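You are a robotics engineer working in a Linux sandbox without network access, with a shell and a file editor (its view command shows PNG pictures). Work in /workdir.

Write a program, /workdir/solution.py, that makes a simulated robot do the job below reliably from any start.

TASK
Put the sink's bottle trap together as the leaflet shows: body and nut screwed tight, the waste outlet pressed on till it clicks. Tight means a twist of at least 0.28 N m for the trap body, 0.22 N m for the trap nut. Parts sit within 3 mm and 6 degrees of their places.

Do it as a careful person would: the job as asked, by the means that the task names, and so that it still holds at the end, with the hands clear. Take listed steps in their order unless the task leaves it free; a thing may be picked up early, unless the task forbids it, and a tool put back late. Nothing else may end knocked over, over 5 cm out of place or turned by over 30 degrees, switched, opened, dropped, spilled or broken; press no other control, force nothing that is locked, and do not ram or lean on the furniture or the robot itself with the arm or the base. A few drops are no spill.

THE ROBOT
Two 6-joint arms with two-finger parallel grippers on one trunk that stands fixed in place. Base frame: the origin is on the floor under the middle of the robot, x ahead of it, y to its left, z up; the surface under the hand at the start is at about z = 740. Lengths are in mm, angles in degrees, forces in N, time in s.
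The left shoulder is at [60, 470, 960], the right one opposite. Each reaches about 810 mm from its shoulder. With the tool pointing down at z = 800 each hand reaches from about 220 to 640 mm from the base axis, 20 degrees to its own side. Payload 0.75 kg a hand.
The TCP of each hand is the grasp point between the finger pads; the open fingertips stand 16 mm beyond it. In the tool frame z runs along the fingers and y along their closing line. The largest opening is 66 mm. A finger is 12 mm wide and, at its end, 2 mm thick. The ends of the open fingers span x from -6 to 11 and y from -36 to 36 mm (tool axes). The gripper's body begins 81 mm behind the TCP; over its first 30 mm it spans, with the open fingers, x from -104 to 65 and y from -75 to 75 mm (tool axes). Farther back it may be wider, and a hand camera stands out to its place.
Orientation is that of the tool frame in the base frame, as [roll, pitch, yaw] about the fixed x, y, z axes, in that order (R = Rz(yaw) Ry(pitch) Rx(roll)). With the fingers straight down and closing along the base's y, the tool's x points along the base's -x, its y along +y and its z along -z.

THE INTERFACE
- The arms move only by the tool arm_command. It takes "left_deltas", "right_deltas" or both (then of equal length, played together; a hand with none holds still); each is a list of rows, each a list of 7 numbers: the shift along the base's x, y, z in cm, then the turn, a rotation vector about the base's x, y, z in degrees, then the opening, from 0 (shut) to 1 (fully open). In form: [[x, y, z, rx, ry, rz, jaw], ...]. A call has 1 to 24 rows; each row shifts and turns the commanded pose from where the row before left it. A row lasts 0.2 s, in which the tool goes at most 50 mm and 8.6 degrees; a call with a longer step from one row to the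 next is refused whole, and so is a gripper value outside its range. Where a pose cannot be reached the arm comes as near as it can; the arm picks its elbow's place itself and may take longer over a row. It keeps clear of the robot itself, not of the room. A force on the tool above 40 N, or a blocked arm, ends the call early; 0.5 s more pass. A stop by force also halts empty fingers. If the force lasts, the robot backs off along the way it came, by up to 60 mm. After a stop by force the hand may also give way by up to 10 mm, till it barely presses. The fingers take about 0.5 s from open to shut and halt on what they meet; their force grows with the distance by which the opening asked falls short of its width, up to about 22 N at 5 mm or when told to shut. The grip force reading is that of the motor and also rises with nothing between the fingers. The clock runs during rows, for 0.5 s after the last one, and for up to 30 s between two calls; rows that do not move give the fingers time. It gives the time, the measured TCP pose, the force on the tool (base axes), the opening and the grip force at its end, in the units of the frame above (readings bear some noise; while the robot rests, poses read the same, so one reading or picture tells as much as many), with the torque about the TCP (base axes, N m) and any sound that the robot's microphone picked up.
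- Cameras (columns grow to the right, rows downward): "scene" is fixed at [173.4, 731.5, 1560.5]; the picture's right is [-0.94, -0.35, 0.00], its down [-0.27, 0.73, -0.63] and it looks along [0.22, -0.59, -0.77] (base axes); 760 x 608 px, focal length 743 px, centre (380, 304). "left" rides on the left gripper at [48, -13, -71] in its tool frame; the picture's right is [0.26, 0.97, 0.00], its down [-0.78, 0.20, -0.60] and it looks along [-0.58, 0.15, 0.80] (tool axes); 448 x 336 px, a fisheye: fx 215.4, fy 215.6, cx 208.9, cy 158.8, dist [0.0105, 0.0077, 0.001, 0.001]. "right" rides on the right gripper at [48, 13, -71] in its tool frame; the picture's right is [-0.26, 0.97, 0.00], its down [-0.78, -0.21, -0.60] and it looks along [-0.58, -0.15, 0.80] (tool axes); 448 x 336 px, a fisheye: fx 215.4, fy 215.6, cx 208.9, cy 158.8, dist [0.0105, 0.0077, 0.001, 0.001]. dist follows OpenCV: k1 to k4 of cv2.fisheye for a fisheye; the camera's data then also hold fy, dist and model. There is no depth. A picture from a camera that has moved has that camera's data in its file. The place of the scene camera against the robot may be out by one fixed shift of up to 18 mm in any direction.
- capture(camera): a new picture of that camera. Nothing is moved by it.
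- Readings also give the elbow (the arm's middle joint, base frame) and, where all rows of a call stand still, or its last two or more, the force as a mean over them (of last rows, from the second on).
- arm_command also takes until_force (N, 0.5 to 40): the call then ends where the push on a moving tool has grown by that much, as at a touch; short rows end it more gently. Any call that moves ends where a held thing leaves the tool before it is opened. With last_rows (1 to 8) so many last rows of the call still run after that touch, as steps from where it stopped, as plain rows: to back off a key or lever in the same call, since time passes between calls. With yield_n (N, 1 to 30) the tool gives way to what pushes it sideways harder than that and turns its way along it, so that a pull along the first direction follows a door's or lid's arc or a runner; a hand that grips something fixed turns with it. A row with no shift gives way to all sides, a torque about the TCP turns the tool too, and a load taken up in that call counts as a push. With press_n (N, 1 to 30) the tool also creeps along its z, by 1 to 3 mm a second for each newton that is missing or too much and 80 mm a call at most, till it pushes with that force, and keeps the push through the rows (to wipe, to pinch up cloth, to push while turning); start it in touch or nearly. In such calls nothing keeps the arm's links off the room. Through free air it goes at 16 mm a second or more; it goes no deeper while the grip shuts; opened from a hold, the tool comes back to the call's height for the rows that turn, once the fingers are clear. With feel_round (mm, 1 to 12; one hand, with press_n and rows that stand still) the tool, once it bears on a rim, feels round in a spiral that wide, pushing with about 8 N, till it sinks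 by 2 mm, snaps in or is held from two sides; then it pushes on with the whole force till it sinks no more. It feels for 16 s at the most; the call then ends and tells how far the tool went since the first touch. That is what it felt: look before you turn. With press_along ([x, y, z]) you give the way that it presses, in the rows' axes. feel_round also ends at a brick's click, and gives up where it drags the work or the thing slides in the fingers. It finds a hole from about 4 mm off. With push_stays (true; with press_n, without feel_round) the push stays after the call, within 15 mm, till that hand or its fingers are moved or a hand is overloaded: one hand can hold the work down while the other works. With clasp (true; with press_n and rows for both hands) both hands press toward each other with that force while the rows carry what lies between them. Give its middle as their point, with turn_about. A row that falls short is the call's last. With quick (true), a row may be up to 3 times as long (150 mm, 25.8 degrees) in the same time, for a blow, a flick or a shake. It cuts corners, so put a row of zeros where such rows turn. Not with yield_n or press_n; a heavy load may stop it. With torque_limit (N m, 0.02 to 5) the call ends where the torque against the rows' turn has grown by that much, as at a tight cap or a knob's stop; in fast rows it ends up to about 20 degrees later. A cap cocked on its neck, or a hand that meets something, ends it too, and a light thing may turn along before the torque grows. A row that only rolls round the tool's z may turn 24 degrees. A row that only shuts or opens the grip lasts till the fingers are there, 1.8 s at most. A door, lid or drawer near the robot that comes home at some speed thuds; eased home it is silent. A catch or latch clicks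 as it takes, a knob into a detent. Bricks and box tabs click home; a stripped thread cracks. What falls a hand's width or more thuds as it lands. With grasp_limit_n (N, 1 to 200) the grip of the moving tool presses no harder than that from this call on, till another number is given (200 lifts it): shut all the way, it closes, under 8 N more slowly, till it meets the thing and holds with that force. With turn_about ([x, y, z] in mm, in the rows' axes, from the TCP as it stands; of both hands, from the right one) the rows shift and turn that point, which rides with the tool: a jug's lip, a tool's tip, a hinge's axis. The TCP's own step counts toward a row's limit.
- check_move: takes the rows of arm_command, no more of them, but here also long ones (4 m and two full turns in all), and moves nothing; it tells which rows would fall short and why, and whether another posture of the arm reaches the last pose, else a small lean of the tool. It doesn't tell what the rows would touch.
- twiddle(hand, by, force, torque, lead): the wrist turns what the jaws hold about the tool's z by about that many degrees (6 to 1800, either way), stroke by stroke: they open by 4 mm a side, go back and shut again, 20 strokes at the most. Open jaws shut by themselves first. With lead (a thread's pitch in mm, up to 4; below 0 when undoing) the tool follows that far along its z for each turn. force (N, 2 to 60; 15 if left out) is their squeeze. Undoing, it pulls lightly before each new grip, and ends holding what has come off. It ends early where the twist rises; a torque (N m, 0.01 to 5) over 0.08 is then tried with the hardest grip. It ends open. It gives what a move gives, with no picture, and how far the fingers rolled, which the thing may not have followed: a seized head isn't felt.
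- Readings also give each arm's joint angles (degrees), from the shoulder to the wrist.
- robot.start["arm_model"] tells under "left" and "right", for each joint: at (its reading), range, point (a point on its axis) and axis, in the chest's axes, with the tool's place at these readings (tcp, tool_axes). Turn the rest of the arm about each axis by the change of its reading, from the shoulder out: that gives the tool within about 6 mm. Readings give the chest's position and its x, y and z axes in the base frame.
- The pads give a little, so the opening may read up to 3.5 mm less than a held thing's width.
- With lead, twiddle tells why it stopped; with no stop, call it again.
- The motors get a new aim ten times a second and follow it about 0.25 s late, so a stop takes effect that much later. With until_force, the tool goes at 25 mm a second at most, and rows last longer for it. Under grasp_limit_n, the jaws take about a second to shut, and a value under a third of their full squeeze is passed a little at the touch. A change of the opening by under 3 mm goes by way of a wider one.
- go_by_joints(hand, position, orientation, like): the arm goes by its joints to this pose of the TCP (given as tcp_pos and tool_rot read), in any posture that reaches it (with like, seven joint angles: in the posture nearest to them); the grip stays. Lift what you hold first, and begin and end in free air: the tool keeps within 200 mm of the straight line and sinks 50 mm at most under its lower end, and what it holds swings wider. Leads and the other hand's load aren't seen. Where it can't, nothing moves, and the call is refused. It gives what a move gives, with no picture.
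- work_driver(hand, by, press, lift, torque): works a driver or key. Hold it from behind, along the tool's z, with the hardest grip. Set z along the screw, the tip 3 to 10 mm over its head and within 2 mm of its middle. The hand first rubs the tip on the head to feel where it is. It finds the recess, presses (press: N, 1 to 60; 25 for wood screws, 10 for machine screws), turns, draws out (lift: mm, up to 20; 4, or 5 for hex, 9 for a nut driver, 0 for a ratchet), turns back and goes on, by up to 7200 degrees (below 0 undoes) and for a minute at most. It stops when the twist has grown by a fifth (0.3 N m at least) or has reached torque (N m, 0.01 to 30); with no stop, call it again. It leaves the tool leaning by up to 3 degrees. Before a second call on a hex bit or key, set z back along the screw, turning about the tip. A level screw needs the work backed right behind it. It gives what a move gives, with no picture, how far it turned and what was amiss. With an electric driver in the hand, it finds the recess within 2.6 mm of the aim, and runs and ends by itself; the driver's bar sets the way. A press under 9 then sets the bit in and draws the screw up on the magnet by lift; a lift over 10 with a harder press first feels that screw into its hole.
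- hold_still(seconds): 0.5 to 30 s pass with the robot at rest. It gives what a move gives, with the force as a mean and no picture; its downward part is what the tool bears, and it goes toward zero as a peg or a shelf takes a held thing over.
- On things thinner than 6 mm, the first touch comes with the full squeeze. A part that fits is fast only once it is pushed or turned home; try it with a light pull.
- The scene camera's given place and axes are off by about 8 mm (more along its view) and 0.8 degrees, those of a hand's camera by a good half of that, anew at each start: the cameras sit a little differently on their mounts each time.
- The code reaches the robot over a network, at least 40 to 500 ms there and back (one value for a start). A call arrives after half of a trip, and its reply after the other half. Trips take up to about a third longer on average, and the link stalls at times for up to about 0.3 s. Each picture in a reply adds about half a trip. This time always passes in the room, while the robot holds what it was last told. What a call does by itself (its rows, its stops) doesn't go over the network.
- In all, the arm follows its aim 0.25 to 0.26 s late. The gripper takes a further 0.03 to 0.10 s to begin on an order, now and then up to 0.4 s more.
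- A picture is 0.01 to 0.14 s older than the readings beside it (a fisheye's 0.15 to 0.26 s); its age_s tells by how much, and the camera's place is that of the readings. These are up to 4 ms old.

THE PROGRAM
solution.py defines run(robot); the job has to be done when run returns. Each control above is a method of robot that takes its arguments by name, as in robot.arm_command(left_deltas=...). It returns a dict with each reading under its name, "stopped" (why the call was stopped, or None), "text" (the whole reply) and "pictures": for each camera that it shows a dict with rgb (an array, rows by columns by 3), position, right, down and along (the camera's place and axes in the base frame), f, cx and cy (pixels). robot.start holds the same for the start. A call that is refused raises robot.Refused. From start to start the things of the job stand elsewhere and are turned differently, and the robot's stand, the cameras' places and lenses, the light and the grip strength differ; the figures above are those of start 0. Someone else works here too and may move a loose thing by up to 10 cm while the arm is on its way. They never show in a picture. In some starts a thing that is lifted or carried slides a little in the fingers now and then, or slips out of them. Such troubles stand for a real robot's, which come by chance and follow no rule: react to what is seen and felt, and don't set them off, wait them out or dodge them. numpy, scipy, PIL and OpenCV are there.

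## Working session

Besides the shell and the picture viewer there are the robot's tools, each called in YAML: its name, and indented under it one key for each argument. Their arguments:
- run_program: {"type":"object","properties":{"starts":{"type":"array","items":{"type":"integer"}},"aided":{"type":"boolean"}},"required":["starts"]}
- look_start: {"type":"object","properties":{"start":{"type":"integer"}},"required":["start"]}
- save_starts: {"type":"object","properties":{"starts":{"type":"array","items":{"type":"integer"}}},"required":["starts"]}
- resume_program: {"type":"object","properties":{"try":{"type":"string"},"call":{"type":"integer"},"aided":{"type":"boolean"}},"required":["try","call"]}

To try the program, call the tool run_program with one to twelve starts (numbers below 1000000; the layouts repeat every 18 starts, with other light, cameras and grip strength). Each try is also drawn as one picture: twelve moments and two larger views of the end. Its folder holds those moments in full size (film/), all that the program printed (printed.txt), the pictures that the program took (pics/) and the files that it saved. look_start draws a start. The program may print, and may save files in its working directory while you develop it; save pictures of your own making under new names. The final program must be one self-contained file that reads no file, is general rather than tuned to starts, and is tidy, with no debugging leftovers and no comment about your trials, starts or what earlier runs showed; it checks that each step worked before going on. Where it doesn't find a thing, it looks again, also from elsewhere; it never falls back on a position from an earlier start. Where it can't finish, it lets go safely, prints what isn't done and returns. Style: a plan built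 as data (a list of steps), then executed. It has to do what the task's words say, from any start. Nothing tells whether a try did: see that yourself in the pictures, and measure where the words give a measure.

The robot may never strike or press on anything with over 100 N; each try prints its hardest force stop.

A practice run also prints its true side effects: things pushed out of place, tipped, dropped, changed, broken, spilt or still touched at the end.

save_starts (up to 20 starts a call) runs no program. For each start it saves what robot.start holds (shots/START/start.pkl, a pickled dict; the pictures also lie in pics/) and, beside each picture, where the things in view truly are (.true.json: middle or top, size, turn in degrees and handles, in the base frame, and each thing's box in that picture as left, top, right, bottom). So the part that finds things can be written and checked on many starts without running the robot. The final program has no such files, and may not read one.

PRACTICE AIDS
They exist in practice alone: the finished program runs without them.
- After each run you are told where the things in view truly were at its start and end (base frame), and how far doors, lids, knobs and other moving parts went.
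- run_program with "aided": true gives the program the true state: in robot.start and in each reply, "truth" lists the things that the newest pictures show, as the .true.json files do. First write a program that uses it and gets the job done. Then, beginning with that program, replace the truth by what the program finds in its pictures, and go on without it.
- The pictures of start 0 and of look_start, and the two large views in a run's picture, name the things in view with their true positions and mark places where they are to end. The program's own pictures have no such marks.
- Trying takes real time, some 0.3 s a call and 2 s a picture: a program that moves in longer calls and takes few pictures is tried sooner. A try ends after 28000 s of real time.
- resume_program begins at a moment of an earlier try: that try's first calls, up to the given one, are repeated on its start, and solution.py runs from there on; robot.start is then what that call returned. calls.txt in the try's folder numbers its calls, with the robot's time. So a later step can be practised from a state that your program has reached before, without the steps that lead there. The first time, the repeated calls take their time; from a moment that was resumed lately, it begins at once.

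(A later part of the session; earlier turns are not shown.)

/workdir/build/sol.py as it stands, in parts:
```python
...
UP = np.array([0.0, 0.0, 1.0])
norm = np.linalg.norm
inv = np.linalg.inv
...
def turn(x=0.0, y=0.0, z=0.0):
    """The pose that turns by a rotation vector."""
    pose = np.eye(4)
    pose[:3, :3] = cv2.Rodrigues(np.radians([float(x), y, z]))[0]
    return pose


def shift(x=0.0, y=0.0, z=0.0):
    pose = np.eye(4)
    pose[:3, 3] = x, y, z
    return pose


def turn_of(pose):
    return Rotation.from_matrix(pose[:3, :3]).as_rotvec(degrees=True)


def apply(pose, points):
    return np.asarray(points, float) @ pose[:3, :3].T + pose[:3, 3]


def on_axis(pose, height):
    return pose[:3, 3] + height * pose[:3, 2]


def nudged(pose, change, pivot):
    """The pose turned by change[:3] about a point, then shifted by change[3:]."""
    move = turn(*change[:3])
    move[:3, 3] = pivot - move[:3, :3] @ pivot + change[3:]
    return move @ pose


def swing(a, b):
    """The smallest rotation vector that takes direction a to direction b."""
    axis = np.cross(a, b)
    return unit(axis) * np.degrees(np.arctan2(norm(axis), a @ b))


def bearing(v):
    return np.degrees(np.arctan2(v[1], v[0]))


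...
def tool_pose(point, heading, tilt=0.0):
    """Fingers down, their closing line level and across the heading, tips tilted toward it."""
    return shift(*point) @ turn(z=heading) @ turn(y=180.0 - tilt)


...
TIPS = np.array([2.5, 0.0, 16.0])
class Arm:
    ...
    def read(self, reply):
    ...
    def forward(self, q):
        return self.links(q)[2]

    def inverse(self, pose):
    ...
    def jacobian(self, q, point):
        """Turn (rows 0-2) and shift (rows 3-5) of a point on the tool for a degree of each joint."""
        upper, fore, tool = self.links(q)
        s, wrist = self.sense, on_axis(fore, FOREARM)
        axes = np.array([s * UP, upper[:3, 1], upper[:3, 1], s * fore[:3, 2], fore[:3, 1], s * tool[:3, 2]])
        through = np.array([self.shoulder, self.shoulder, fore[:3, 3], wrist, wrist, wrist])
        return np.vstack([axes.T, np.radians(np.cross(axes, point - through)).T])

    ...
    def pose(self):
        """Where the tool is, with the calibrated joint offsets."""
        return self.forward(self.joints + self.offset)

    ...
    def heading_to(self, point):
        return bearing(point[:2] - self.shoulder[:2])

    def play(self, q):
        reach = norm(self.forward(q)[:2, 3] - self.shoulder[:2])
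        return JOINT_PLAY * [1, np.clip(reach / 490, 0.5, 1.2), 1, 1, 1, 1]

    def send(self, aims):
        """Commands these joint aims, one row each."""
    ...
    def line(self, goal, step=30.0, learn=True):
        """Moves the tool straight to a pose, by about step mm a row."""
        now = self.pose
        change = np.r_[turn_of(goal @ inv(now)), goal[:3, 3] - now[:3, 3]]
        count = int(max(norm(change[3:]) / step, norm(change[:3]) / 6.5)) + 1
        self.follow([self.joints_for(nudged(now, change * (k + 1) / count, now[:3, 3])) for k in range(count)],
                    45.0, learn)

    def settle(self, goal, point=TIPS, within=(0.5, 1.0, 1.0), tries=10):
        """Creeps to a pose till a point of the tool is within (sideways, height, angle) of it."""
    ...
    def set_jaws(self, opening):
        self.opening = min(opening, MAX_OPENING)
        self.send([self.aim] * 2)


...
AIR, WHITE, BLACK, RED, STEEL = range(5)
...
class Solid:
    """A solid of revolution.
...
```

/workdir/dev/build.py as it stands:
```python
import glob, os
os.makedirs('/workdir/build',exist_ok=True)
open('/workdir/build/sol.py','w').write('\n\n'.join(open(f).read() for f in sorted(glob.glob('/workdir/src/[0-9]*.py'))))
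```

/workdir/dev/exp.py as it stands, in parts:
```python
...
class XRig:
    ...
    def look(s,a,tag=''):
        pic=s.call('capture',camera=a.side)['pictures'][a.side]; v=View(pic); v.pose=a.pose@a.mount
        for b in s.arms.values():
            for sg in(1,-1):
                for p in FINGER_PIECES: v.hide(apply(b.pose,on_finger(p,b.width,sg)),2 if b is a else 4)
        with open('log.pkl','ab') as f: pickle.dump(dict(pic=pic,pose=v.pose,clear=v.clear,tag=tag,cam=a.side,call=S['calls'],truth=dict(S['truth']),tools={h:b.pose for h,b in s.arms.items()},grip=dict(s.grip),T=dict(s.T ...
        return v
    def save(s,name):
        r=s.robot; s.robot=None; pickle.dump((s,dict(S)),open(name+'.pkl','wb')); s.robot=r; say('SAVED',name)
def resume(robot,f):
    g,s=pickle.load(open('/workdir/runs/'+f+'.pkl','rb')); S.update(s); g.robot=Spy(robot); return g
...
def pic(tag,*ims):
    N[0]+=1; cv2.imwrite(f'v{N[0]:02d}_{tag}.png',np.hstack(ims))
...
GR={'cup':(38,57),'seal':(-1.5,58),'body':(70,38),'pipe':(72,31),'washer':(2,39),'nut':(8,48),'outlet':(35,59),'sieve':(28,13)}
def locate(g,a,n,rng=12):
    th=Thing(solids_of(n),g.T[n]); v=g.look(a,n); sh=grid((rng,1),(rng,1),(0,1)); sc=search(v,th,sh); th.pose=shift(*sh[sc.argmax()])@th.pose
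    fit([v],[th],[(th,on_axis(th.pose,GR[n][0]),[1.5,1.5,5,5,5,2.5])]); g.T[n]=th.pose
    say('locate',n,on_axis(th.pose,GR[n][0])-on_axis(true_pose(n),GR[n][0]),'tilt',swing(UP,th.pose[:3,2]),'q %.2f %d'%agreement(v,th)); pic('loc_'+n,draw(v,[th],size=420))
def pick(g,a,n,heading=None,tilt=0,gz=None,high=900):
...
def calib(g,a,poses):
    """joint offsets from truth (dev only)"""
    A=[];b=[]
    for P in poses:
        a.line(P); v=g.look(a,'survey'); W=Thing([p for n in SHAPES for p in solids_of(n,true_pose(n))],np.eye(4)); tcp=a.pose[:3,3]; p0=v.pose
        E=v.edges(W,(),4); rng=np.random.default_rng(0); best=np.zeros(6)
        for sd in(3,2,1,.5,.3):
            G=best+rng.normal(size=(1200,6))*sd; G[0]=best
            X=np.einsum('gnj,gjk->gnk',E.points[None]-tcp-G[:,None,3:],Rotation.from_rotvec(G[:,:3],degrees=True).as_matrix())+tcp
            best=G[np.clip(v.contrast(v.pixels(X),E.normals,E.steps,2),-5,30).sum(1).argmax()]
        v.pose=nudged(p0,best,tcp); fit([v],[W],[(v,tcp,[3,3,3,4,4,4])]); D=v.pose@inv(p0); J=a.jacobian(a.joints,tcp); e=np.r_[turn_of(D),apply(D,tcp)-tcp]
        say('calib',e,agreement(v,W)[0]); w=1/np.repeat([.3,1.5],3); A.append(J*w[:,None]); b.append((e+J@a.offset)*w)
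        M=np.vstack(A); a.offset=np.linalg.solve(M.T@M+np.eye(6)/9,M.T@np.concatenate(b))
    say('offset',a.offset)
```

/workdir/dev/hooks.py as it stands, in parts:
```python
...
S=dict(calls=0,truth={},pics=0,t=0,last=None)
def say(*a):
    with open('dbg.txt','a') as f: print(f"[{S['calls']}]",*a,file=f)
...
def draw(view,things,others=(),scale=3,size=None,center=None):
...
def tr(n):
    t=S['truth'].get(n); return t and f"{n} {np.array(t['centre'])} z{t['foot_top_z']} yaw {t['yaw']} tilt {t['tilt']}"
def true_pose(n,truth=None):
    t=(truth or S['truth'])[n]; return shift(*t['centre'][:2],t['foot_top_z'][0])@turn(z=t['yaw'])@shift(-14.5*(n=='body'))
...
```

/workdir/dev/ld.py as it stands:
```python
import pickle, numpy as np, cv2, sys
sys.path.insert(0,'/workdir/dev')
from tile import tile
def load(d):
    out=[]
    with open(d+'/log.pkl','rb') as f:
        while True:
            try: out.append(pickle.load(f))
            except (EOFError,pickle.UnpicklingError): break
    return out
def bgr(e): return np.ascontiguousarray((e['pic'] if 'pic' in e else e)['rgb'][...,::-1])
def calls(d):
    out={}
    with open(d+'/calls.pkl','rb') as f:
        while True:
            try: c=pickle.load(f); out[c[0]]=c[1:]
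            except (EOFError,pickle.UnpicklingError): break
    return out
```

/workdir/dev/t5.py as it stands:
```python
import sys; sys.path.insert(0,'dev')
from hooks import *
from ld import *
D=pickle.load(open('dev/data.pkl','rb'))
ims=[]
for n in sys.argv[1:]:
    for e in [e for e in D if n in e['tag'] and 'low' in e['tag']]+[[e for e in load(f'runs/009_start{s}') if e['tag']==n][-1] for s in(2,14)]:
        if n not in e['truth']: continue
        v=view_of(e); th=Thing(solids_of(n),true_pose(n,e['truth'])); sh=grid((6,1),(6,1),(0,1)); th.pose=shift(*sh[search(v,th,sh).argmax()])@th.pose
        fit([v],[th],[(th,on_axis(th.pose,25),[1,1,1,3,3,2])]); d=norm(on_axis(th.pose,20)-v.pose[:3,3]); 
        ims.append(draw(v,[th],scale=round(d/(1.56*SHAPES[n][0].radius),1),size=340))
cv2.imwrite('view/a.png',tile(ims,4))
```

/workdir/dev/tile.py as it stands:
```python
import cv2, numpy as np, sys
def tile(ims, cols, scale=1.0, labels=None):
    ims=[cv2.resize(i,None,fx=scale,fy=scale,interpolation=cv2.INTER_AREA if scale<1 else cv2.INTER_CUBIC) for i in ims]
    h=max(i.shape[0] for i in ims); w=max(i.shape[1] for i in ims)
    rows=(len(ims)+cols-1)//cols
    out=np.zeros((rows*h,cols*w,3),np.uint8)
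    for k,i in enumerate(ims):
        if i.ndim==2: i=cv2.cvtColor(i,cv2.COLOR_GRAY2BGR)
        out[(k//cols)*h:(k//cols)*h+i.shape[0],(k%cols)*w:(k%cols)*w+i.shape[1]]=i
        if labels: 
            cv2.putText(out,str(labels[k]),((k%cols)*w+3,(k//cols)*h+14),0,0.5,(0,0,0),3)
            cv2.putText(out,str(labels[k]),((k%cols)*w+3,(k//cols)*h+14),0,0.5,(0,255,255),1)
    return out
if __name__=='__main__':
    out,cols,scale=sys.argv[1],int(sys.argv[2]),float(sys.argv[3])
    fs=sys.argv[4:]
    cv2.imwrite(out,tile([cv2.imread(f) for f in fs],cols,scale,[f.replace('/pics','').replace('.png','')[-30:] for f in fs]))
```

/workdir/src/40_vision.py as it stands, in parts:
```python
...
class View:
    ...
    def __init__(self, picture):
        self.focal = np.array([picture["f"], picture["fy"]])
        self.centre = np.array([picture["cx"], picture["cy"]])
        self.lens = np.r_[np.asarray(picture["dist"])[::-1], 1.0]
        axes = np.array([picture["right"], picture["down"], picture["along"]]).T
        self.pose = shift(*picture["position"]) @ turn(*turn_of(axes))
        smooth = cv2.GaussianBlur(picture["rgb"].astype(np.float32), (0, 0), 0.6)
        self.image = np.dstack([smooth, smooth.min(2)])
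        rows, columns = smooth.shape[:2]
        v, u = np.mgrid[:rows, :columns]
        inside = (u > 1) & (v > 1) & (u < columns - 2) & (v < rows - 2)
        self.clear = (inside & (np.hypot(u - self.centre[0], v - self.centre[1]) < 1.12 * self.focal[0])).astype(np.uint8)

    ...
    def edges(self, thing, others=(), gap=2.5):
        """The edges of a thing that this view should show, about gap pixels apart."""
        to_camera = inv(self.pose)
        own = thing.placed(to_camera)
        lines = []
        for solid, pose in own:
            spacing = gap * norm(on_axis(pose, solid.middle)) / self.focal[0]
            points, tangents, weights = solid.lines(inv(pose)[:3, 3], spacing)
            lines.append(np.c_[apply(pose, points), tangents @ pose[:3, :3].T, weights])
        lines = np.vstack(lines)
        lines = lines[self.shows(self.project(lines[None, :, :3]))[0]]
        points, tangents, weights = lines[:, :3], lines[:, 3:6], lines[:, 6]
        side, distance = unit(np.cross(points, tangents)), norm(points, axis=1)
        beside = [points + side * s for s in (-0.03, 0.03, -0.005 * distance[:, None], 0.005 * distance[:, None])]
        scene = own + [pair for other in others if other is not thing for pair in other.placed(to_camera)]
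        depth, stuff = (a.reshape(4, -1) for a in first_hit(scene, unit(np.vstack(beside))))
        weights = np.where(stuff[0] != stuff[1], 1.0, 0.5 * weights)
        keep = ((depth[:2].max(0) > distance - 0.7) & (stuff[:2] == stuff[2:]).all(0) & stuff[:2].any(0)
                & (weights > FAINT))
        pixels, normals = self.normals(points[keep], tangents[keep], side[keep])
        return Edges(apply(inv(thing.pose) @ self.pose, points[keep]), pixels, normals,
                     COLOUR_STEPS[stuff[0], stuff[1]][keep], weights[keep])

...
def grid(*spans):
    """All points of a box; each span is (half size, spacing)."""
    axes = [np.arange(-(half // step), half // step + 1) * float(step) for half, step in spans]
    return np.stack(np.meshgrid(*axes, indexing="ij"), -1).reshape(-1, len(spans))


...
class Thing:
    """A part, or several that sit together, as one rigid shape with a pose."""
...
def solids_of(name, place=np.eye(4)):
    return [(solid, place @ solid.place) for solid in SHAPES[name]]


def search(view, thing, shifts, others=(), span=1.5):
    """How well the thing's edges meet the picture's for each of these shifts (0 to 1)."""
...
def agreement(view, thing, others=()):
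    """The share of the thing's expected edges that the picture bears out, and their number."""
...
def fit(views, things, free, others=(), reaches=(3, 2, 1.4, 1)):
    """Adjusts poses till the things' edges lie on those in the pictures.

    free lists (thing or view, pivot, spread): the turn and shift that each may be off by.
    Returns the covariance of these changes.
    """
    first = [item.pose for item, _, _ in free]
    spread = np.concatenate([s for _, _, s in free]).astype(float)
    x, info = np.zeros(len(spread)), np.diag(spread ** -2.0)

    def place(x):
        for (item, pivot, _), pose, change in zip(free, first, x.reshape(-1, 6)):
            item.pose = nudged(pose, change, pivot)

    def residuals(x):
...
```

```bash
cd /workdir && cat > src/31_profiles.py <<'E'
FAINT = 0.01
SHAPES = {
    "cup": [Solid([(0, 0, WHITE, 0), (28.8, 0, WHITE, FAINT), (28.8, 50.3, WHITE, 0.5), (24.3, 50.3, WHITE, 0.5),
                   (24.3, 65.8, WHITE, 0.5), (21.8, 65.8, WHITE, 1.5), (21.8, 4, WHITE, 0), (0, 4, WHITE, 0)])],
    "seal": [Solid([(25.6, 0.6, BLACK, FAINT), (29.2, 0.6, BLACK, FAINT), (29.2, 3, BLACK, FAINT),
                    (25.6, 3, BLACK, FAINT)])],
    "body": [Solid([(25.6, 0, WHITE, FAINT), (29.2, 0, WHITE, FAINT), (29.2, 21, WHITE, 0.5), (27.3, 21, WHITE, FAINT),
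                    (27.3, 60, WHITE, 0.3), (19.9, 68.5, WHITE, 0.3), (19.9, 83.8, WHITE, 0.5),
                    (16.4, 83.8, WHITE, 1.5), (16.4, 20, WHITE, 0), (25.6, 20, WHITE, 0)]),
             Solid([(13.7, 20, WHITE, 0), (16.5, 20, WHITE, 0), (16.5, 58, WHITE, 1), (13.7, 58, WHITE, 1)],
                   shift(z=41) @ turn(y=90))],
    "pipe": [Solid([(13.6, 0, WHITE, 0), (15.8, 0, WHITE, FAINT), (15.8, 88.7, BLACK, 1), (15.8, 95.7, WHITE, 1),
                    (15.8, 99.5, WHITE, 0.5), (13.6, 99.5, WHITE, 1.5)])],
    "washer": [Solid([(16.4, 0.6, RED, FAINT), (19.8, 0.6, RED, FAINT), (19.8, 7.9, RED, 0.5), (16.4, 7.9, RED, 0.5)])],
    "nut": [Solid([(20.8, 0, WHITE, FAINT), (24.3, 0, WHITE, FAINT), (24.3, 23.4, WHITE, 0.5), (16.6, 23.4, WHITE, 2),
                   (16.6, 21.5, WHITE, FAINT), (20.8, 21.5, WHITE, 0)])],
    "outlet": [Solid([(17, 0, WHITE, FAINT), (19.9, 0, WHITE, FAINT), (19.9, 17.8, STEEL, FAINT),
                      (26.5, 24.2, STEEL, FAINT), (26.5, 39.5, STEEL, FAINT), (29.5, 39.5, STEEL, FAINT),
                      (29.5, 41.5, STEEL, 0.5), (24.9, 42.7, STEEL, 1.5), (23.1, 24.3, STEEL, 0.5),
                      (18.9, 19.1, STEEL, 0.7), (11.8, 18.7, STEEL, 0.7), (11.8, 16.8, STEEL, FAINT),
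                      (17, 16.8, WHITE, 0)])],
    "sieve": [Solid([(0, 0, STEEL, 0), (18.1, 0, STEEL, FAINT), (21.5, 6.1, STEEL, FAINT), (21.8, 16, STEEL, 0.5),
                     (19.8, 16.3, STEEL, 0.5), (19.8, 7, STEEL, 0), (17.1, 3.2, STEEL, 0.3), (2.4, 3.2, STEEL, 0),
                     (2.4, 25.4, STEEL, 0), (6.3, 25.4, STEEL, 0.5), (6.3, 36.5, STEEL, 1), (0, 36.5, STEEL, 0)])],
}
E
python3 - <<'E'
p='/workdir/src/40_vision.py'; s=open(p).read()
s=s.replace("        smooth = cv2.GaussianBlur","        self.around = []\n        smooth = cv2.GaussianBlur")
s=s.replace("for other in others if other is not thing for pair","for other in (*others, *self.around) if other is not thing\n                       for pair")
s=s.replace("free lists (thing or view, pivot, spread): the turn and shift that each may be off by.","free lists (thing or view, frame, spread): the turn and shift, in that frame, that each may be off by.")
s=s.replace("""        for (item, pivot, _), pose, change in zip(free, first, x.reshape(-1, 6)):
            item.pose = nudged(pose, change, pivot)""","""        for (item, frame, _), pose, change in zip(free, first, x.reshape(-1, 6)):
            item.pose = frame @ shift(*change[3:]) @ turn(*change[:3]) @ pose""")
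s=s.replace("first = [item.pose for item, _, _ in free]","first = [inv(frame) @ item.pose for item, frame, _ in free]")
open(p,'w').write(s)
p='/workdir/dev/exp.py'; s=open(p).read()
s=s.replace("[(th,on_axis(th.pose,GR[n][0]),","[(th,shift(*on_axis(th.pose,GR[n][0])),").replace("[(v,tcp,","[(v,shift(*tcp),")
s+='''
ENTRY={'seal':'cup','body':'cup','pipe':'body','washer':'pipe','nut':'pipe','outlet':'pipe','sieve':'outlet'}
def stack_thing(g): return Thing([p for k,P in g.stack.items() for p in solids_of(k,P)],g.site)
def held(g,a,n,v,others=()):
    th=Thing(solids_of(n),a.pose@g.grip[n]); F=a.pose@shift(*TIPS); sh=grid((3,.5),(1,.5),(3,1))@F[:3,:3].T
    th.pose=shift(*sh[(search(v,th,sh,others)-.004*norm(sh,axis=1)).argmax()])@th.pose
    C=fit([v],[th],[(th,F,[1,3,3,1.5,.6,1.5])],others); G=inv(a.pose)@th.pose; d=G@inv(g.grip[n]); g.grip[n]=G
    say('  held',n,'change',turn_of(d),apply(d,TIPS)-TIPS,'at',on_axis(G,GR[n][0])-TIPS,'tilt',swing(-UP,G[:3,2]),'q %.2f %d'%agreement(v,th,others)); v.around=[th]; return th
def see_stack(g,a,n,views,rng):
    K=stack_thing(g); v=g.look(a,'over '+n); th=held(g,a,n,v,[K]); views.append(v)
    if rng: sh=grid((rng,.7),(rng,.7),(0,1)); K.pose=shift(*sh[search(v,K,sh).argmax()])@K.pose
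    top=g.stack[ENTRY[n]][2,3]+SHAPES[ENTRY[n]][0].height; b=on_axis(g.site,top)
    fit(views,[K],[(K,K.pose@shift(z=top),[.4,.4,3,3,3,2])]+[(w,w.pose,[.08,.08,.1,.15,.15,.15]) for w in views[:-1]]); g.site=K.pose
    say('  stack moved',on_axis(g.site,top)-b,'tilt',swing(UP,g.site[:3,2]),'q',[ '%.2f %d'%agreement(w,K) for w in views]); return draw(v,[K,th],size=480,center=on_axis(g.site,top))
def rel(g,a,n):
    P=inv(shift(*g.site[:3,3])@turn(*swing(UP,g.site[:3,2]))@turn(z=a.heading_to(g.site[:3,3])))@a.pose@g.grip[n]; return np.r_[P[:3,3],swing(UP,P[:3,2])[:2]]
def aligned(g,a,n,z,off=(0,0)):
    P=a.pose@g.grip[n]; return nudged(a.pose,np.r_[swing(P[:3,2],g.site[:3,2]),on_axis(g.site,z)+apply(turn(z=a.heading_to(g.site[:3,3])),[*off,0])-P[:3,3]],P[:3,3])
def raised(a,pose,point,gap):
    q=a.inverse(pose); q[1]+=gap/a.jacobian(q,apply(pose,point))[5,1]; return a.forward(q)
def sink(g,a,n,d,rate=2.):
    q=a.joints+a.offset; k=a.jacobian(q,apply(a.pose,g.grip[n][:3,3]))[5,1]; aim=a.aim.copy(); aim[1]=max(aim[1],a.joints[1]+a.sag[1]+a.play(q)[1]-.2); end=aim.copy(); end[1]+=-d/k+.2
    a.send([(a.aim+aim)/2,*np.linspace(aim,end,int(d/rate)+2)]); say('  sank',d,rel(g,a,n),'F',a.force)
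def approach(g,a,n,heading=None,off=(0,0)):
    top=g.stack[ENTRY[n]][2,3]+SHAPES[ENTRY[n]][0].height; hd=a.heading_to(g.site[:3,3]) if heading is None else heading
    P=tool_pose(on_axis(g.site,top+GR[n][0]+14),hd)@shift(*-TIPS); hi=max(a.pose[2,3],P[2,3]+10)
    a.line(shift(z=hi-a.pose[2,3])@a.pose); B=P@shift(-45,0,0); a.line(shift(z=hi-P[2,3])@B); a.line(B,10); views=[]; ims=[see_stack(g,a,n,views,10)]
    a.line(aligned(g,a,n,top+12),10); ims.append(see_stack(g,a,n,views,0)); pt=g.grip[n][:3,3]
    for k in range(2):
        H=raised(a,aligned(g,a,n,top-1,off),pt,5)
        if k==0: a.line(H,3)
        ok=a.settle(H,pt,(.4,1.2,.8)); say('  hover',ok,rel(g,a,n))
        if k==0: ims.append(see_stack(g,a,n,views,0))
    pic('over_'+n,*ims); return top
def release(g,a,n,up=60):
    a.set_jaws(a.width+9); a.line(shift(z=up)@a.pose,10); g.look(a,'after '+n); say('released',tr(n),tr('cup'))
    g.stack[n]=shift(z=S['truth'][n]['foot_top_z'][0]-740)@turn(z=S['truth'][n]['yaw']-bearing(g.site[:,0]))
PARK={'left':tool_pose([300,380,1000],-20),'right':tool_pose([300,-380,1000],20)}
'''
open(p,'w').write(s)
E
sed -i 's/\[(th,on_axis(th.pose,25),/[(th,shift(*on_axis(th.pose,25)),/' dev/t5.py
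python3 dev/build.py; cat > solution.py <<'E'
import sys; sys.path.insert(0,'/workdir/dev')
from exp import *
def run(robot):
    g=XRig(robot); L,R=g.arms['left'],g.arms['right']
    L.line(PARK['left']); calib(g,R,[tool_pose([360,-70,980],50,-10),tool_pose([400,-80,920],20,0),tool_pose([300,40,920],60,0)]); R.line(PARK['right'])
    calib(g,L,[tool_pose([420,250,1000],-30,-15),tool_pose([400,120,920],-20,0),tool_pose([300,130,900],-60,0)]); g.save('cal')
    g.site=true_pose('cup'); g.stack={'cup':np.eye(4)}
    for n,hd in(('seal',-80),('body',None)):
        pick(g,L,n,hd,high=870+GR[n][0]); g.save('has_'+n); top=approach(g,L,n); g.save('over_'+n)
        for k in range(5): sink(g,L,n,4)
        release(g,L,n); g.save('done_'+n)
E
```

```text
(no output)
```

run_program:
  starts: [14,32,50]
  aided: true

```text
start 14: the program crashed; ended at 138 s after 97 calls; force stops 0; side effects: none; picture: runs/010_start14/film.png
truly, at the start (base frame, mm): trap cup middle [312.0, 80.0, 773.0], turned 30.0 degrees; black trap seal middle [293.0, 343.0, 754.0], turned -86.0 degrees; inlet pipe middle [446.0, 127.0, 790.0], turned 86.0 degrees; red washer middle [300.0, 161.0, 744.0], turned 88.0 degrees; waste sieve middle [455.0, -226.0, 758.0], turned 112.0 degrees; trap body middle [356.0, 252.0, 786.0], turned -173.0 degrees; trap nut middle [509.0, -31.0, 752.0], turned 143.0 degrees; waste outlet middle [349.0, -243.0, 761.0], turned -165.0 degrees; blue tray middle [317.0, -68.0, 746.0], turned -88.0 degrees; blue tray middle [361.0, 313.0, 746.0], turned -86.0 degrees
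truly, at the end (base frame, mm): trap cup middle [311.0, 83.0, 773.0], turned 29.0 degrees; black trap seal middle [312.0, 83.0, 794.0], turned -61.0 degrees; inlet pipe middle [446.0, 127.0, 790.0], turned 86.0 degrees; red washer middle [300.0, 161.0, 744.0], turned 88.0 degrees; waste sieve middle [455.0, -226.0, 758.0], turned 112.0 degrees; trap body middle [297.0, 86.0, 847.0], turned 165.0 degrees; trap nut middle [509.0, -31.0, 752.0], turned 143.0 degrees; waste outlet middle [349.0, -243.0, 761.0], turned -165.0 degrees; blue tray middle [317.0, -68.0, 746.0], turned -88.0 degrees; blue tray middle [361.0, 313.0, 746.0], turned -86.0 degrees; bottle trap leaflet middle [671.0, 260.0, 873.0], turned -102.0 degrees
Traceback (most recent call last):
  File "solution.py", line 11, in run
    release(g,L,n); g.save('done_'+n)
    ~~~~~~~^^^^^^^
  File "/workdir/dev/exp.py", line 90, in release
    a.set_jaws(a.width+9); a.line(shift(z=up)@a.pose,10); g.look(a,'after '+n); say('released',tr(n),tr('cup'))
                           ~~~~~~^^^^^^^^^^^^^^^^^^^^^^^
  File "/workdir/build/sol.py", line 217, in line
    self.follow([self.joints_for(nudged(now, change * (k + 1) / count, now[:3, 3])) for k in range(count)],
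    ~~~~~~~~~~~^^^^^^^^^^^^^^^^^^^^^^^^^^^^^^^^^^^^^^^^^^^^^^^^^^^^^^^^^^^^^^^^^^^^^^^^^^^^^^^^^^^^^^^^^^^^
  File "/workdir/build/sol.py", line 207, in follow
    self.send(aims[1:] + aims[-1:])
    ~~~~~~~~~^^^^^^^^^^^^^^^^^^^^^^
  File "/workdir/build/sol.py", line 191, in send
    raise Failed(f"the {self.side} arm stopped short: {reply['stopped'] or 'out of reach'}")
sol.Failed: the left arm stopped short: stopped in row 3 (left hand): the held thing left the tool; the commanded pose is now the measured one

start 32: the program crashed; ended at 124 s after 95 calls; force stops 0; side effects: none; picture: runs/010_start32/film.png
truly, at the start (base frame, mm): trap cup middle [312.0, 80.0, 773.0], turned 30.0 degrees; black trap seal middle [293.0, 343.0, 754.0], turned -86.0 degrees; inlet pipe middle [446.0, 127.0, 790.0], turned 86.0 degrees; red washer middle [300.0, 161.0, 744.0], turned 88.0 degrees; waste sieve middle [455.0, -226.0, 758.0], turned 112.0 degrees; trap body middle [356.0, 252.0, 786.0], turned -173.0 degrees; trap nut middle [509.0, -31.0, 752.0], turned 143.0 degrees; waste outlet middle [349.0, -243.0, 761.0], turned -165.0 degrees; blue tray middle [317.0, -68.0, 746.0], turned -88.0 degrees; blue tray middle [361.0, 313.0, 746.0], turned -86.0 degrees; bottle trap leaflet middle [671.0, 260.0, 873.0], turned -102.0 degrees
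truly, at the end (base frame, mm): trap cup middle [310.0, 83.0, 773.0], turned 30.0 degrees; black trap seal middle [311.0, 83.0, 794.0], turned -54.0 degrees; inlet pipe middle [446.0, 127.0, 790.0], turned 86.0 degrees; red washer middle [300.0, 161.0, 744.0], turned 88.0 degrees; waste sieve middle [455.0, -226.0, 758.0], turned 112.0 degrees; trap body middle [296.0, 87.0, 847.0], turned 165.0 degrees; trap nut middle [509.0, -31.0, 752.0], turned 143.0 degrees; waste outlet middle [349.0, -243.0, 761.0], turned -165.0 degrees; blue tray middle [317.0, -68.0, 746.0], turned -88.0 degrees; blue tray middle [361.0, 313.0, 746.0], turned -86.0 degrees; bottle trap leaflet middle [671.0, 260.0, 873.0], turned -102.0 degrees
Traceback (most recent call last):
  File "solution.py", line 11, in run
    release(g,L,n); g.save('done_'+n)
    ~~~~~~~^^^^^^^
  File "/workdir/dev/exp.py", line 90, in release
    a.set_jaws(a.width+9); a.line(shift(z=up)@a.pose,10); g.look(a,'after '+n); say('released',tr(n),tr('cup'))
                           ~~~~~~^^^^^^^^^^^^^^^^^^^^^^^
  File "/workdir/build/sol.py", line 217, in line
    self.follow([self.joints_for(nudged(now, change * (k + 1) / count, now[:3, 3])) for k in range(count)],
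    ~~~~~~~~~~~^^^^^^^^^^^^^^^^^^^^^^^^^^^^^^^^^^^^^^^^^^^^^^^^^^^^^^^^^^^^^^^^^^^^^^^^^^^^^^^^^^^^^^^^^^^^
  File "/workdir/build/sol.py", line 207, in follow
    self.send(aims[1:] + aims[-1:])
    ~~~~~~~~~^^^^^^^^^^^^^^^^^^^^^^
  File "/workdir/build/sol.py", line 191, in send
    raise Failed(f"the {self.side} arm stopped short: {reply['stopped'] or 'out of reach'}")
sol.Failed: the left arm stopped short: stopped in row 3 (left hand): the held thing left the tool; the commanded pose is now the measured one

start 50: the program crashed; ended at 117 s after 89 calls; force stops 0; side effects: none; picture: runs/010_start50/film.png
truly, at the start (base frame, mm): trap cup middle [312.0, 80.0, 773.0], turned 30.0 degrees; black trap seal middle [293.0, 343.0, 754.0], turned -86.0 degrees; inlet pipe middle [446.0, 126.0, 790.0], turned 86.0 degrees; red washer middle [300.0, 161.0, 744.0], turned 88.0 degrees; waste sieve middle [455.0, -226.0, 758.0], turned 112.0 degrees; trap body middle [356.0, 252.0, 786.0], turned -173.0 degrees; trap nut middle [509.0, -31.0, 752.0], turned 143.0 degrees; waste outlet middle [349.0, -243.0, 761.0], turned -165.0 degrees; blue tray middle [317.0, -68.0, 746.0], turned -88.0 degrees; blue tray middle [361.0, 313.0, 746.0], turned -86.0 degrees
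truly, at the end (base frame, mm): trap cup middle [308.0, 82.0, 773.0], turned 29.0 degrees; black trap seal middle [308.0, 82.0, 794.0], turned -62.0 degrees; inlet pipe middle [446.0, 126.0, 790.0], turned 86.0 degrees; red washer middle [300.0, 161.0, 744.0], turned 88.0 degrees; waste sieve middle [455.0, -226.0, 758.0], turned 112.0 degrees; trap body middle [294.0, 86.0, 847.0], turned 163.0 degrees; trap nut middle [509.0, -31.0, 752.0], turned 143.0 degrees; waste outlet middle [349.0, -243.0, 761.0], turned -165.0 degrees; blue tray middle [317.0, -68.0, 746.0], turned -88.0 degrees; blue tray middle [361.0, 313.0, 746.0], turned -86.0 degrees; bottle trap leaflet middle [671.0, 260.0, 873.0], turned -102.0 degrees
Traceback (most recent call last):
  File "solution.py", line 11, in run
    release(g,L,n); g.save('done_'+n)
    ~~~~~~~^^^^^^^
  File "/workdir/dev/exp.py", line 90, in release
    a.set_jaws(a.width+9); a.line(shift(z=up)@a.pose,10); g.look(a,'after '+n); say('released',tr(n),tr('cup'))
                           ~~~~~~^^^^^^^^^^^^^^^^^^^^^^^
  File "/workdir/build/sol.py", line 217, in line
    self.follow([self.joints_for(nudged(now, change * (k + 1) / count, now[:3, 3])) for k in range(count)],
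    ~~~~~~~~~~~^^^^^^^^^^^^^^^^^^^^^^^^^^^^^^^^^^^^^^^^^^^^^^^^^^^^^^^^^^^^^^^^^^^^^^^^^^^^^^^^^^^^^^^^^^^^
  File "/workdir/build/sol.py", line 207, in follow
    self.send(aims[1:] + aims[-1:])
    ~~~~~~~~~^^^^^^^^^^^^^^^^^^^^^^
  File "/workdir/build/sol.py", line 191, in send
    raise Failed(f"the {self.side} arm stopped short: {reply['stopped'] or 'out of reach'}")
sol.Failed: the left arm stopped short: stopped in row 3 (left hand): the held thing left the tool; the commanded pose is now the measured one
```

```bash
cd /workdir; sed -n '/has_seal/,$p' runs/010_start14/dbg.txt | grep -v "locate\|lifted\|shut\|at True" | cut -c1-170; for s in 32 50; do grep -E "hover|sank|released" runs/010_start$s/dbg.txt | cut -c1-120; done; rm -f view/*; python3 dev/tile.py view/a.png 1 .8 runs/010_start14/v*over_*.png runs/010_start32/v*over_body.png
```

```text
[25] SAVED has_seal
[29]   held seal change [ 0.4 -0.1 -0. ] [ 0.6 -0.1 -0.1] at [ 0.1 -0.1 -0.5] tilt [ 0.8  0.6 -0. ] q 0.97 225
[29]   stack moved [ 1.  -0.4  1.9] tilt [ 0.   0.2 -0. ] q ['0.78 116']
[31]   held seal change [ 0.1  0.2 -0. ] [ 0.   0.  -0.1] at [ 0.1 -0.1 -0.6] tilt [ 0.9  0.7 -0. ] q 0.93 221
[31]   stack moved [-0.3  0.2 -0.5] tilt [ 0.   0.1 -0. ] q ['0.74 114', '0.81 184']
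[42]   hover False [ 1.9 -0.5 69.4 -0.  -0.7]
[43]   held seal change [ 0.  -0.2 -0. ] [-0.   0.   0.1] at [ 0.1 -0.1 -0.5] tilt [ 0.9  0.5 -0. ] q 0.92 223
[43]   stack moved [-0.1 -0.1 -0.1] tilt [-0.1 -0.1  0. ] q ['0.75 115', '0.82 185', '0.84 199']
[53]   hover False [-0.   0.4 69.6  0.1 -0.2]
[53] SAVED over_seal
[54]   sank 4 [-0.4  1.  65.6  0.2  0.1] F [-2.1  3.5  0.2]
[55]   sank 4 [-2.   0.9 59.8  0.1  0.7] F [-1.   3.2  1.3]
[56]   sank 4 [-3.7  0.8 55.  -0.   1.3] F [-1.4  2.3  1.6]
[57]   sank 4 [-4.2  0.5 51.9 -0.1  1.7] F [-3.   3.9  4.5]
[58]   sank 4 [-4.   0.5 51.8 -0.1  1.8] F [-3.3  5.3 10.5]
[61] released seal [310.  84. 794.] z[792.0, 796.0] yaw -63.0 tilt 0 cup [310.  84. 773.] z[740.0, 806.0] yaw 29.0 tilt 0
[61] SAVED done_seal
[72] body [355. 253. 916.] z[874.0, 958.0] yaw -172.0 tilt 0
[72] SAVED has_body
[76]   held body change [-0.2 -0.1 -0.1] [-0.7 -0.   0.3] at [-0.3 -0.  -0.2] tilt [-0.8 -0.4  0. ] q 0.82 211
[76]   stack moved [-0.7  3.7 -0.4] tilt [-0.1  0.1  0. ] q ['0.88 82']
[78]   held body change [0.  0.1 0.1] [0.  0.  0.1] at [-0.3 -0.  -0.1] tilt [-0.8 -0.4  0. ] q 0.82 218
[78]   stack moved [ 0.   0.3 -0.4] tilt [-0.1  0.2  0. ] q ['0.89 80', '0.97 35']
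[82]   hover True [ 1.3 -0.2 71.  -0.2 -0.7]
[83]   held body change [0.1 0.1 0. ] [ 0.   0.1 -0. ] at [-0.3  0.  -0.2] tilt [-0.7 -0.2  0. ] q 0.79 223
[83]   stack moved [-0.   0.1  0.1] tilt [-0.2  0.3  0. ] q ['0.90 81', '0.96 37', '0.95 39']
[90]   hover True [ 1.3  0.  70.5 -0.  -0.5]
[90] SAVED over_body
[91]   sank 4 [ 2.5  0.1 68.6 -0.  -0.6] F [-1.3  1.9  0.2]
[92]   sank 4 [ 1.4  0.3 64.9  0.1 -0.2] F [-1.7  3.1  2.5]
[93]   sank 4 [ 2.1  0.3 64.7  0.1  0. ] F [-1.9  5.8  7.8]
[94]   sank 4 [ 3.3  0.4 64.8  0.1 -0.2] F [-1.8  4.1 14.3]
[95]   sank 4 [ 4.2  0.2 64.7  0.1 -0.1] F [-2.9  5.3 18.8]
[97]   REPLY arm_command {'stopped': 'stopped in row 3 (left hand): the held thing left the tool; the commanded pose is now the measured one', 'stopped in row 3 (left han
[38]   hover True [ 1.6  0.1 70.8 -0.  -0.7]
[39]   hover True [ 1.7  0.4 70.7 -0.  -0.7]
[40]   sank 4 [-0.8  0.5 64.1  0.  -0.1] F [ 0.5 -1.5  1.2]
[41]   sank 4 [-2.7  0.4 59.7 -0.1  0.5] F [ 0.9 -0.9  1.5]
[42]   sank 4 [-4.4  0.5 54.4 -0.1  1. ] F [ 0.4 -0.3  0.9]
[43]   sank 4 [-5.8  0.3 51.8 -0.1  1.5] F [-2.5  2.8  7.6]
[44]   sank 4 [-5.5  0.3 51.9 -0.1  1.7] F [-2.7  4.1 13.4]
[47] released seal [309.  85. 794.] z[792.0, 796.0] yaw -54.0 tilt 0 cup [309.  85. 773.] z[740.0, 806.0] yaw 30.0 tilt 
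[81]   hover False [ 0.2  0.8 70.   0.2 -0.7]
[88]   hover True [ 1.6  0.2 69.9  0.1 -0.5]
[89]   sank 4 [ 1.6  0.5 65.1  0.1 -0.1] F [-1.7  3.2  0. ]
[90]   sank 4 [ 1.7  0.4 63.4  0.1 -0.1] F [-2.   2.2  2.9]
[91]   sank 4 [ 2.   0.6 63.5  0.2  0.1] F [-1.4  1.9  9. ]
[92]   sank 4 [ 3.2  0.4 63.8  0.1  0. ] F [-2.6  3.6 15.4]
[93]   sank 4 [ 4.2 -0.1 63.2  0.   0.1] F [-3.5  5.8 20. ]
[33]   hover True [ 1.4 -0.  70.4  0.2 -0.7]
[44]   hover False [ 2.3  0.  70.4 -0.  -0.9]
[45]   sank 4 [ 1.1 -0.1 65.6 -0.  -0.5] F [0.2 1.  1.4]
[46]   sank 4 [-0.9 -0.2 59.6 -0.   0.3] F [-1.3  0.7  1.8]
[47]   sank 4 [-3.  -0.3 55.3 -0.   1. ] F [0.1 1.  2.2]
[48]   sank 4 [-3.9 -0.5 52.3 -0.   1.3] F [-2.4  3.5  6.7]
[49]   sank 4 [-3.5 -0.6 52.1  0.1  1.4] F [-2.6  4.1 14.5]
[52] released seal [309.  84. 794.] z[792.0, 796.0] yaw -63.0 tilt 0 cup [310.  83. 773.] z[740.0, 806.0] yaw 28.0 tilt 
[81]   hover True [ 1.8 -0.2 69.7 -0.2 -0.8]
[82]   hover True [ 1.6 -0.4 69.4 -0.3 -0.2]
[83]   sank 4 [ 0.2 -0.3 65.3 -0.3  0.4] F [-3.1  4.7 -0.7]
[84]   sank 4 [ 0.4 -0.2 64.7 -0.3  0.5] F [-2.8  4.3  5.8]
[85]   sank 4 [ 1.4  0.1 64.7 -0.2  0.5] F [-3.3  5.2 10.9]
[86]   sank 4 [ 2.2 -0.7 64.2 -0.2  0.6] F [-3.3  5.1 15.2]
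[87]   sank 4 [ 4.1 -1.  64.3 -0.3  0.6] F [-4.1  5.5 20.5]
```

View /workdir/view/a.png

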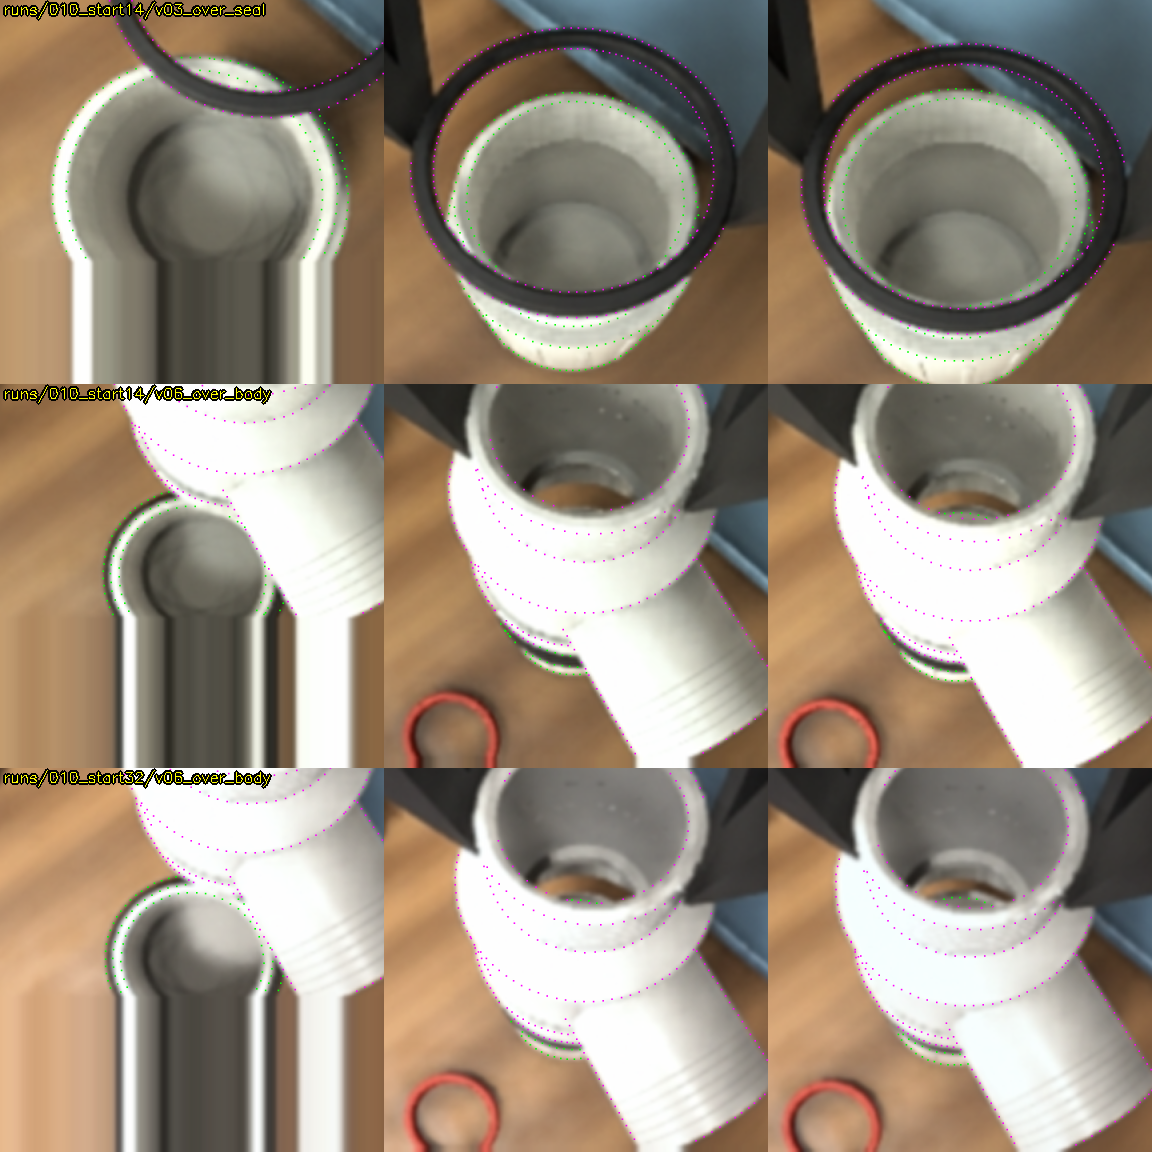

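```bash
cd /workdir
cat >> dev/exp.py <<'E'
def rep(g,a,tag,*ns):
    g.look(a,tag); say(tag,'roll %.1f lag %.2f z %.1f'%(a.joints[5],a.aim[5]-a.joints[5],apply(a.pose,TIPS)[2]),'F',a.force,'Mz %.2f w %.1f'%(a.moment[2],a.width),' | '.join(f"{n} {np.array(S['truth'][n]['centre'][:2])} z{S['truth'][n]['foot_top_z'][0]:.0f} yaw {S['truth'][n]['yaw']:.0f} t{S['truth'][n]['tilt']}" for n in ns))
def roll(a,to,rate=20):
    e=a.aim.copy(); e[5]=to; a.send([*np.linspace(a.aim,e,int(abs(to-a.aim[5])/rate)+2)[1:],e])
def push(a,deg):
    e=a.aim.copy(); e[1]+=deg; a.send([(a.aim+e)/2,e,e,e])
AX=np.array([0,0,16.])
def axis_pose(g,a,z):
    P=a.pose; return nudged(P,np.r_[swing(-P[:3,2],g.site[:3,2]),on_axis(g.site,z)-apply(P,AX)],apply(P,AX))
def refit(g,a,rng=6):
    K=stack_thing(g); v=g.look(a,'stack'); top=max(P[2,3]+SHAPES[k][0].height for k,P in g.stack.items()); b=on_axis(g.site,top)
    sh=grid((rng,.7),(rng,.7),(0,1)); K.pose=shift(*sh[search(v,K,sh).argmax()])@K.pose
    fit([v],[K],[(K,K.pose@shift(z=top),[.4,.4,3,3,3,2])]); g.site=K.pose; say('  refit',on_axis(g.site,top)-b,'tilt',swing(UP,g.site[:3,2]),'q %.2f %d'%agreement(v,K)); pic('stack',draw(v,[K],size=480))
E
cat > solution.py <<'E'
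import sys; sys.path.insert(0,'/workdir/dev')
from exp import *
def run(robot):
    g=resume(robot,'010_start14/over_body'); L,R=g.arms['left'],g.arms['right']; a=L; n='body'
    sink(g,a,n,4); sink(g,a,n,4); push(a,-.5); release(g,a,n,10); g.save('done_body'); s=a.sense; say('sense',s,R.sense)
    refit(g,a); G=axis_pose(g,a,65+70); a.line(G,4); a.settle(G,AX,(.6,1,1)); roll(a,-160*s); rep(g,a,'open','body','cup')
    a.set_jaws(0); rep(g,a,'shut','body','cup'); sink(g,a,n,1); g.save('grip_body')
    for k in range(4):
        roll(a,(-80+80*k)*s); rep(g,a,'turn','body','cup')
    for k in range(3):
        a.set_jaws(50); roll(a,-160*s); rep(g,a,'open','body','cup'); a.set_jaws(0); sink(g,a,n,1)
        for k in range(4):
            roll(a,(-80+80*k)*s); rep(g,a,'turn','body','cup')
    a.set_jaws(50); g.save('spun')
E
```

```text
(no output)
```

resume_program:
  try: "010_start14"
  call: 90
  aided: true

```text
start 14: the program ran to its end; ended at 210 s after 62 calls; force stops 0; side effects: trap body is still touched; picture: runs/011_start14/film.png
truly, at the start (base frame, mm): trap cup middle [312.0, 80.0, 773.0], turned 30.0 degrees; black trap seal middle [293.0, 343.0, 754.0], turned -86.0 degrees; inlet pipe middle [446.0, 127.0, 790.0], turned 86.0 degrees; red washer middle [300.0, 161.0, 744.0], turned 88.0 degrees; waste sieve middle [455.0, -226.0, 758.0], turned 112.0 degrees; trap body middle [356.0, 252.0, 786.0], turned -173.0 degrees; trap nut middle [509.0, -31.0, 752.0], turned 143.0 degrees; waste outlet middle [349.0, -243.0, 761.0], turned -165.0 degrees; blue tray middle [317.0, -68.0, 746.0], turned -88.0 degrees; blue tray middle [361.0, 313.0, 746.0], turned -86.0 degrees
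truly, at the end (base frame, mm): trap cup middle [260.0, 58.0, 775.0], turned 133.0 degrees; black trap seal middle [259.0, 58.0, 795.0], turned 41.0 degrees; inlet pipe middle [446.0, 127.0, 790.0], turned 86.0 degrees; red washer middle [300.0, 161.0, 744.0], turned 88.0 degrees; waste sieve middle [455.0, -226.0, 758.0], turned 112.0 degrees; trap body middle [252.0, 42.0, 848.0], turned -107.0 degrees; trap nut middle [509.0, -31.0, 752.0], turned 143.0 degrees; waste outlet middle [349.0, -243.0, 761.0], turned -165.0 degrees; blue tray middle [317.0, -68.0, 746.0], turned -88.0 degrees; blue tray middle [361.0, 313.0, 746.0], turned -86.0 degrees; bottle trap leaflet middle [671.0, 260.0, 873.0], turned -102.0 degrees
```

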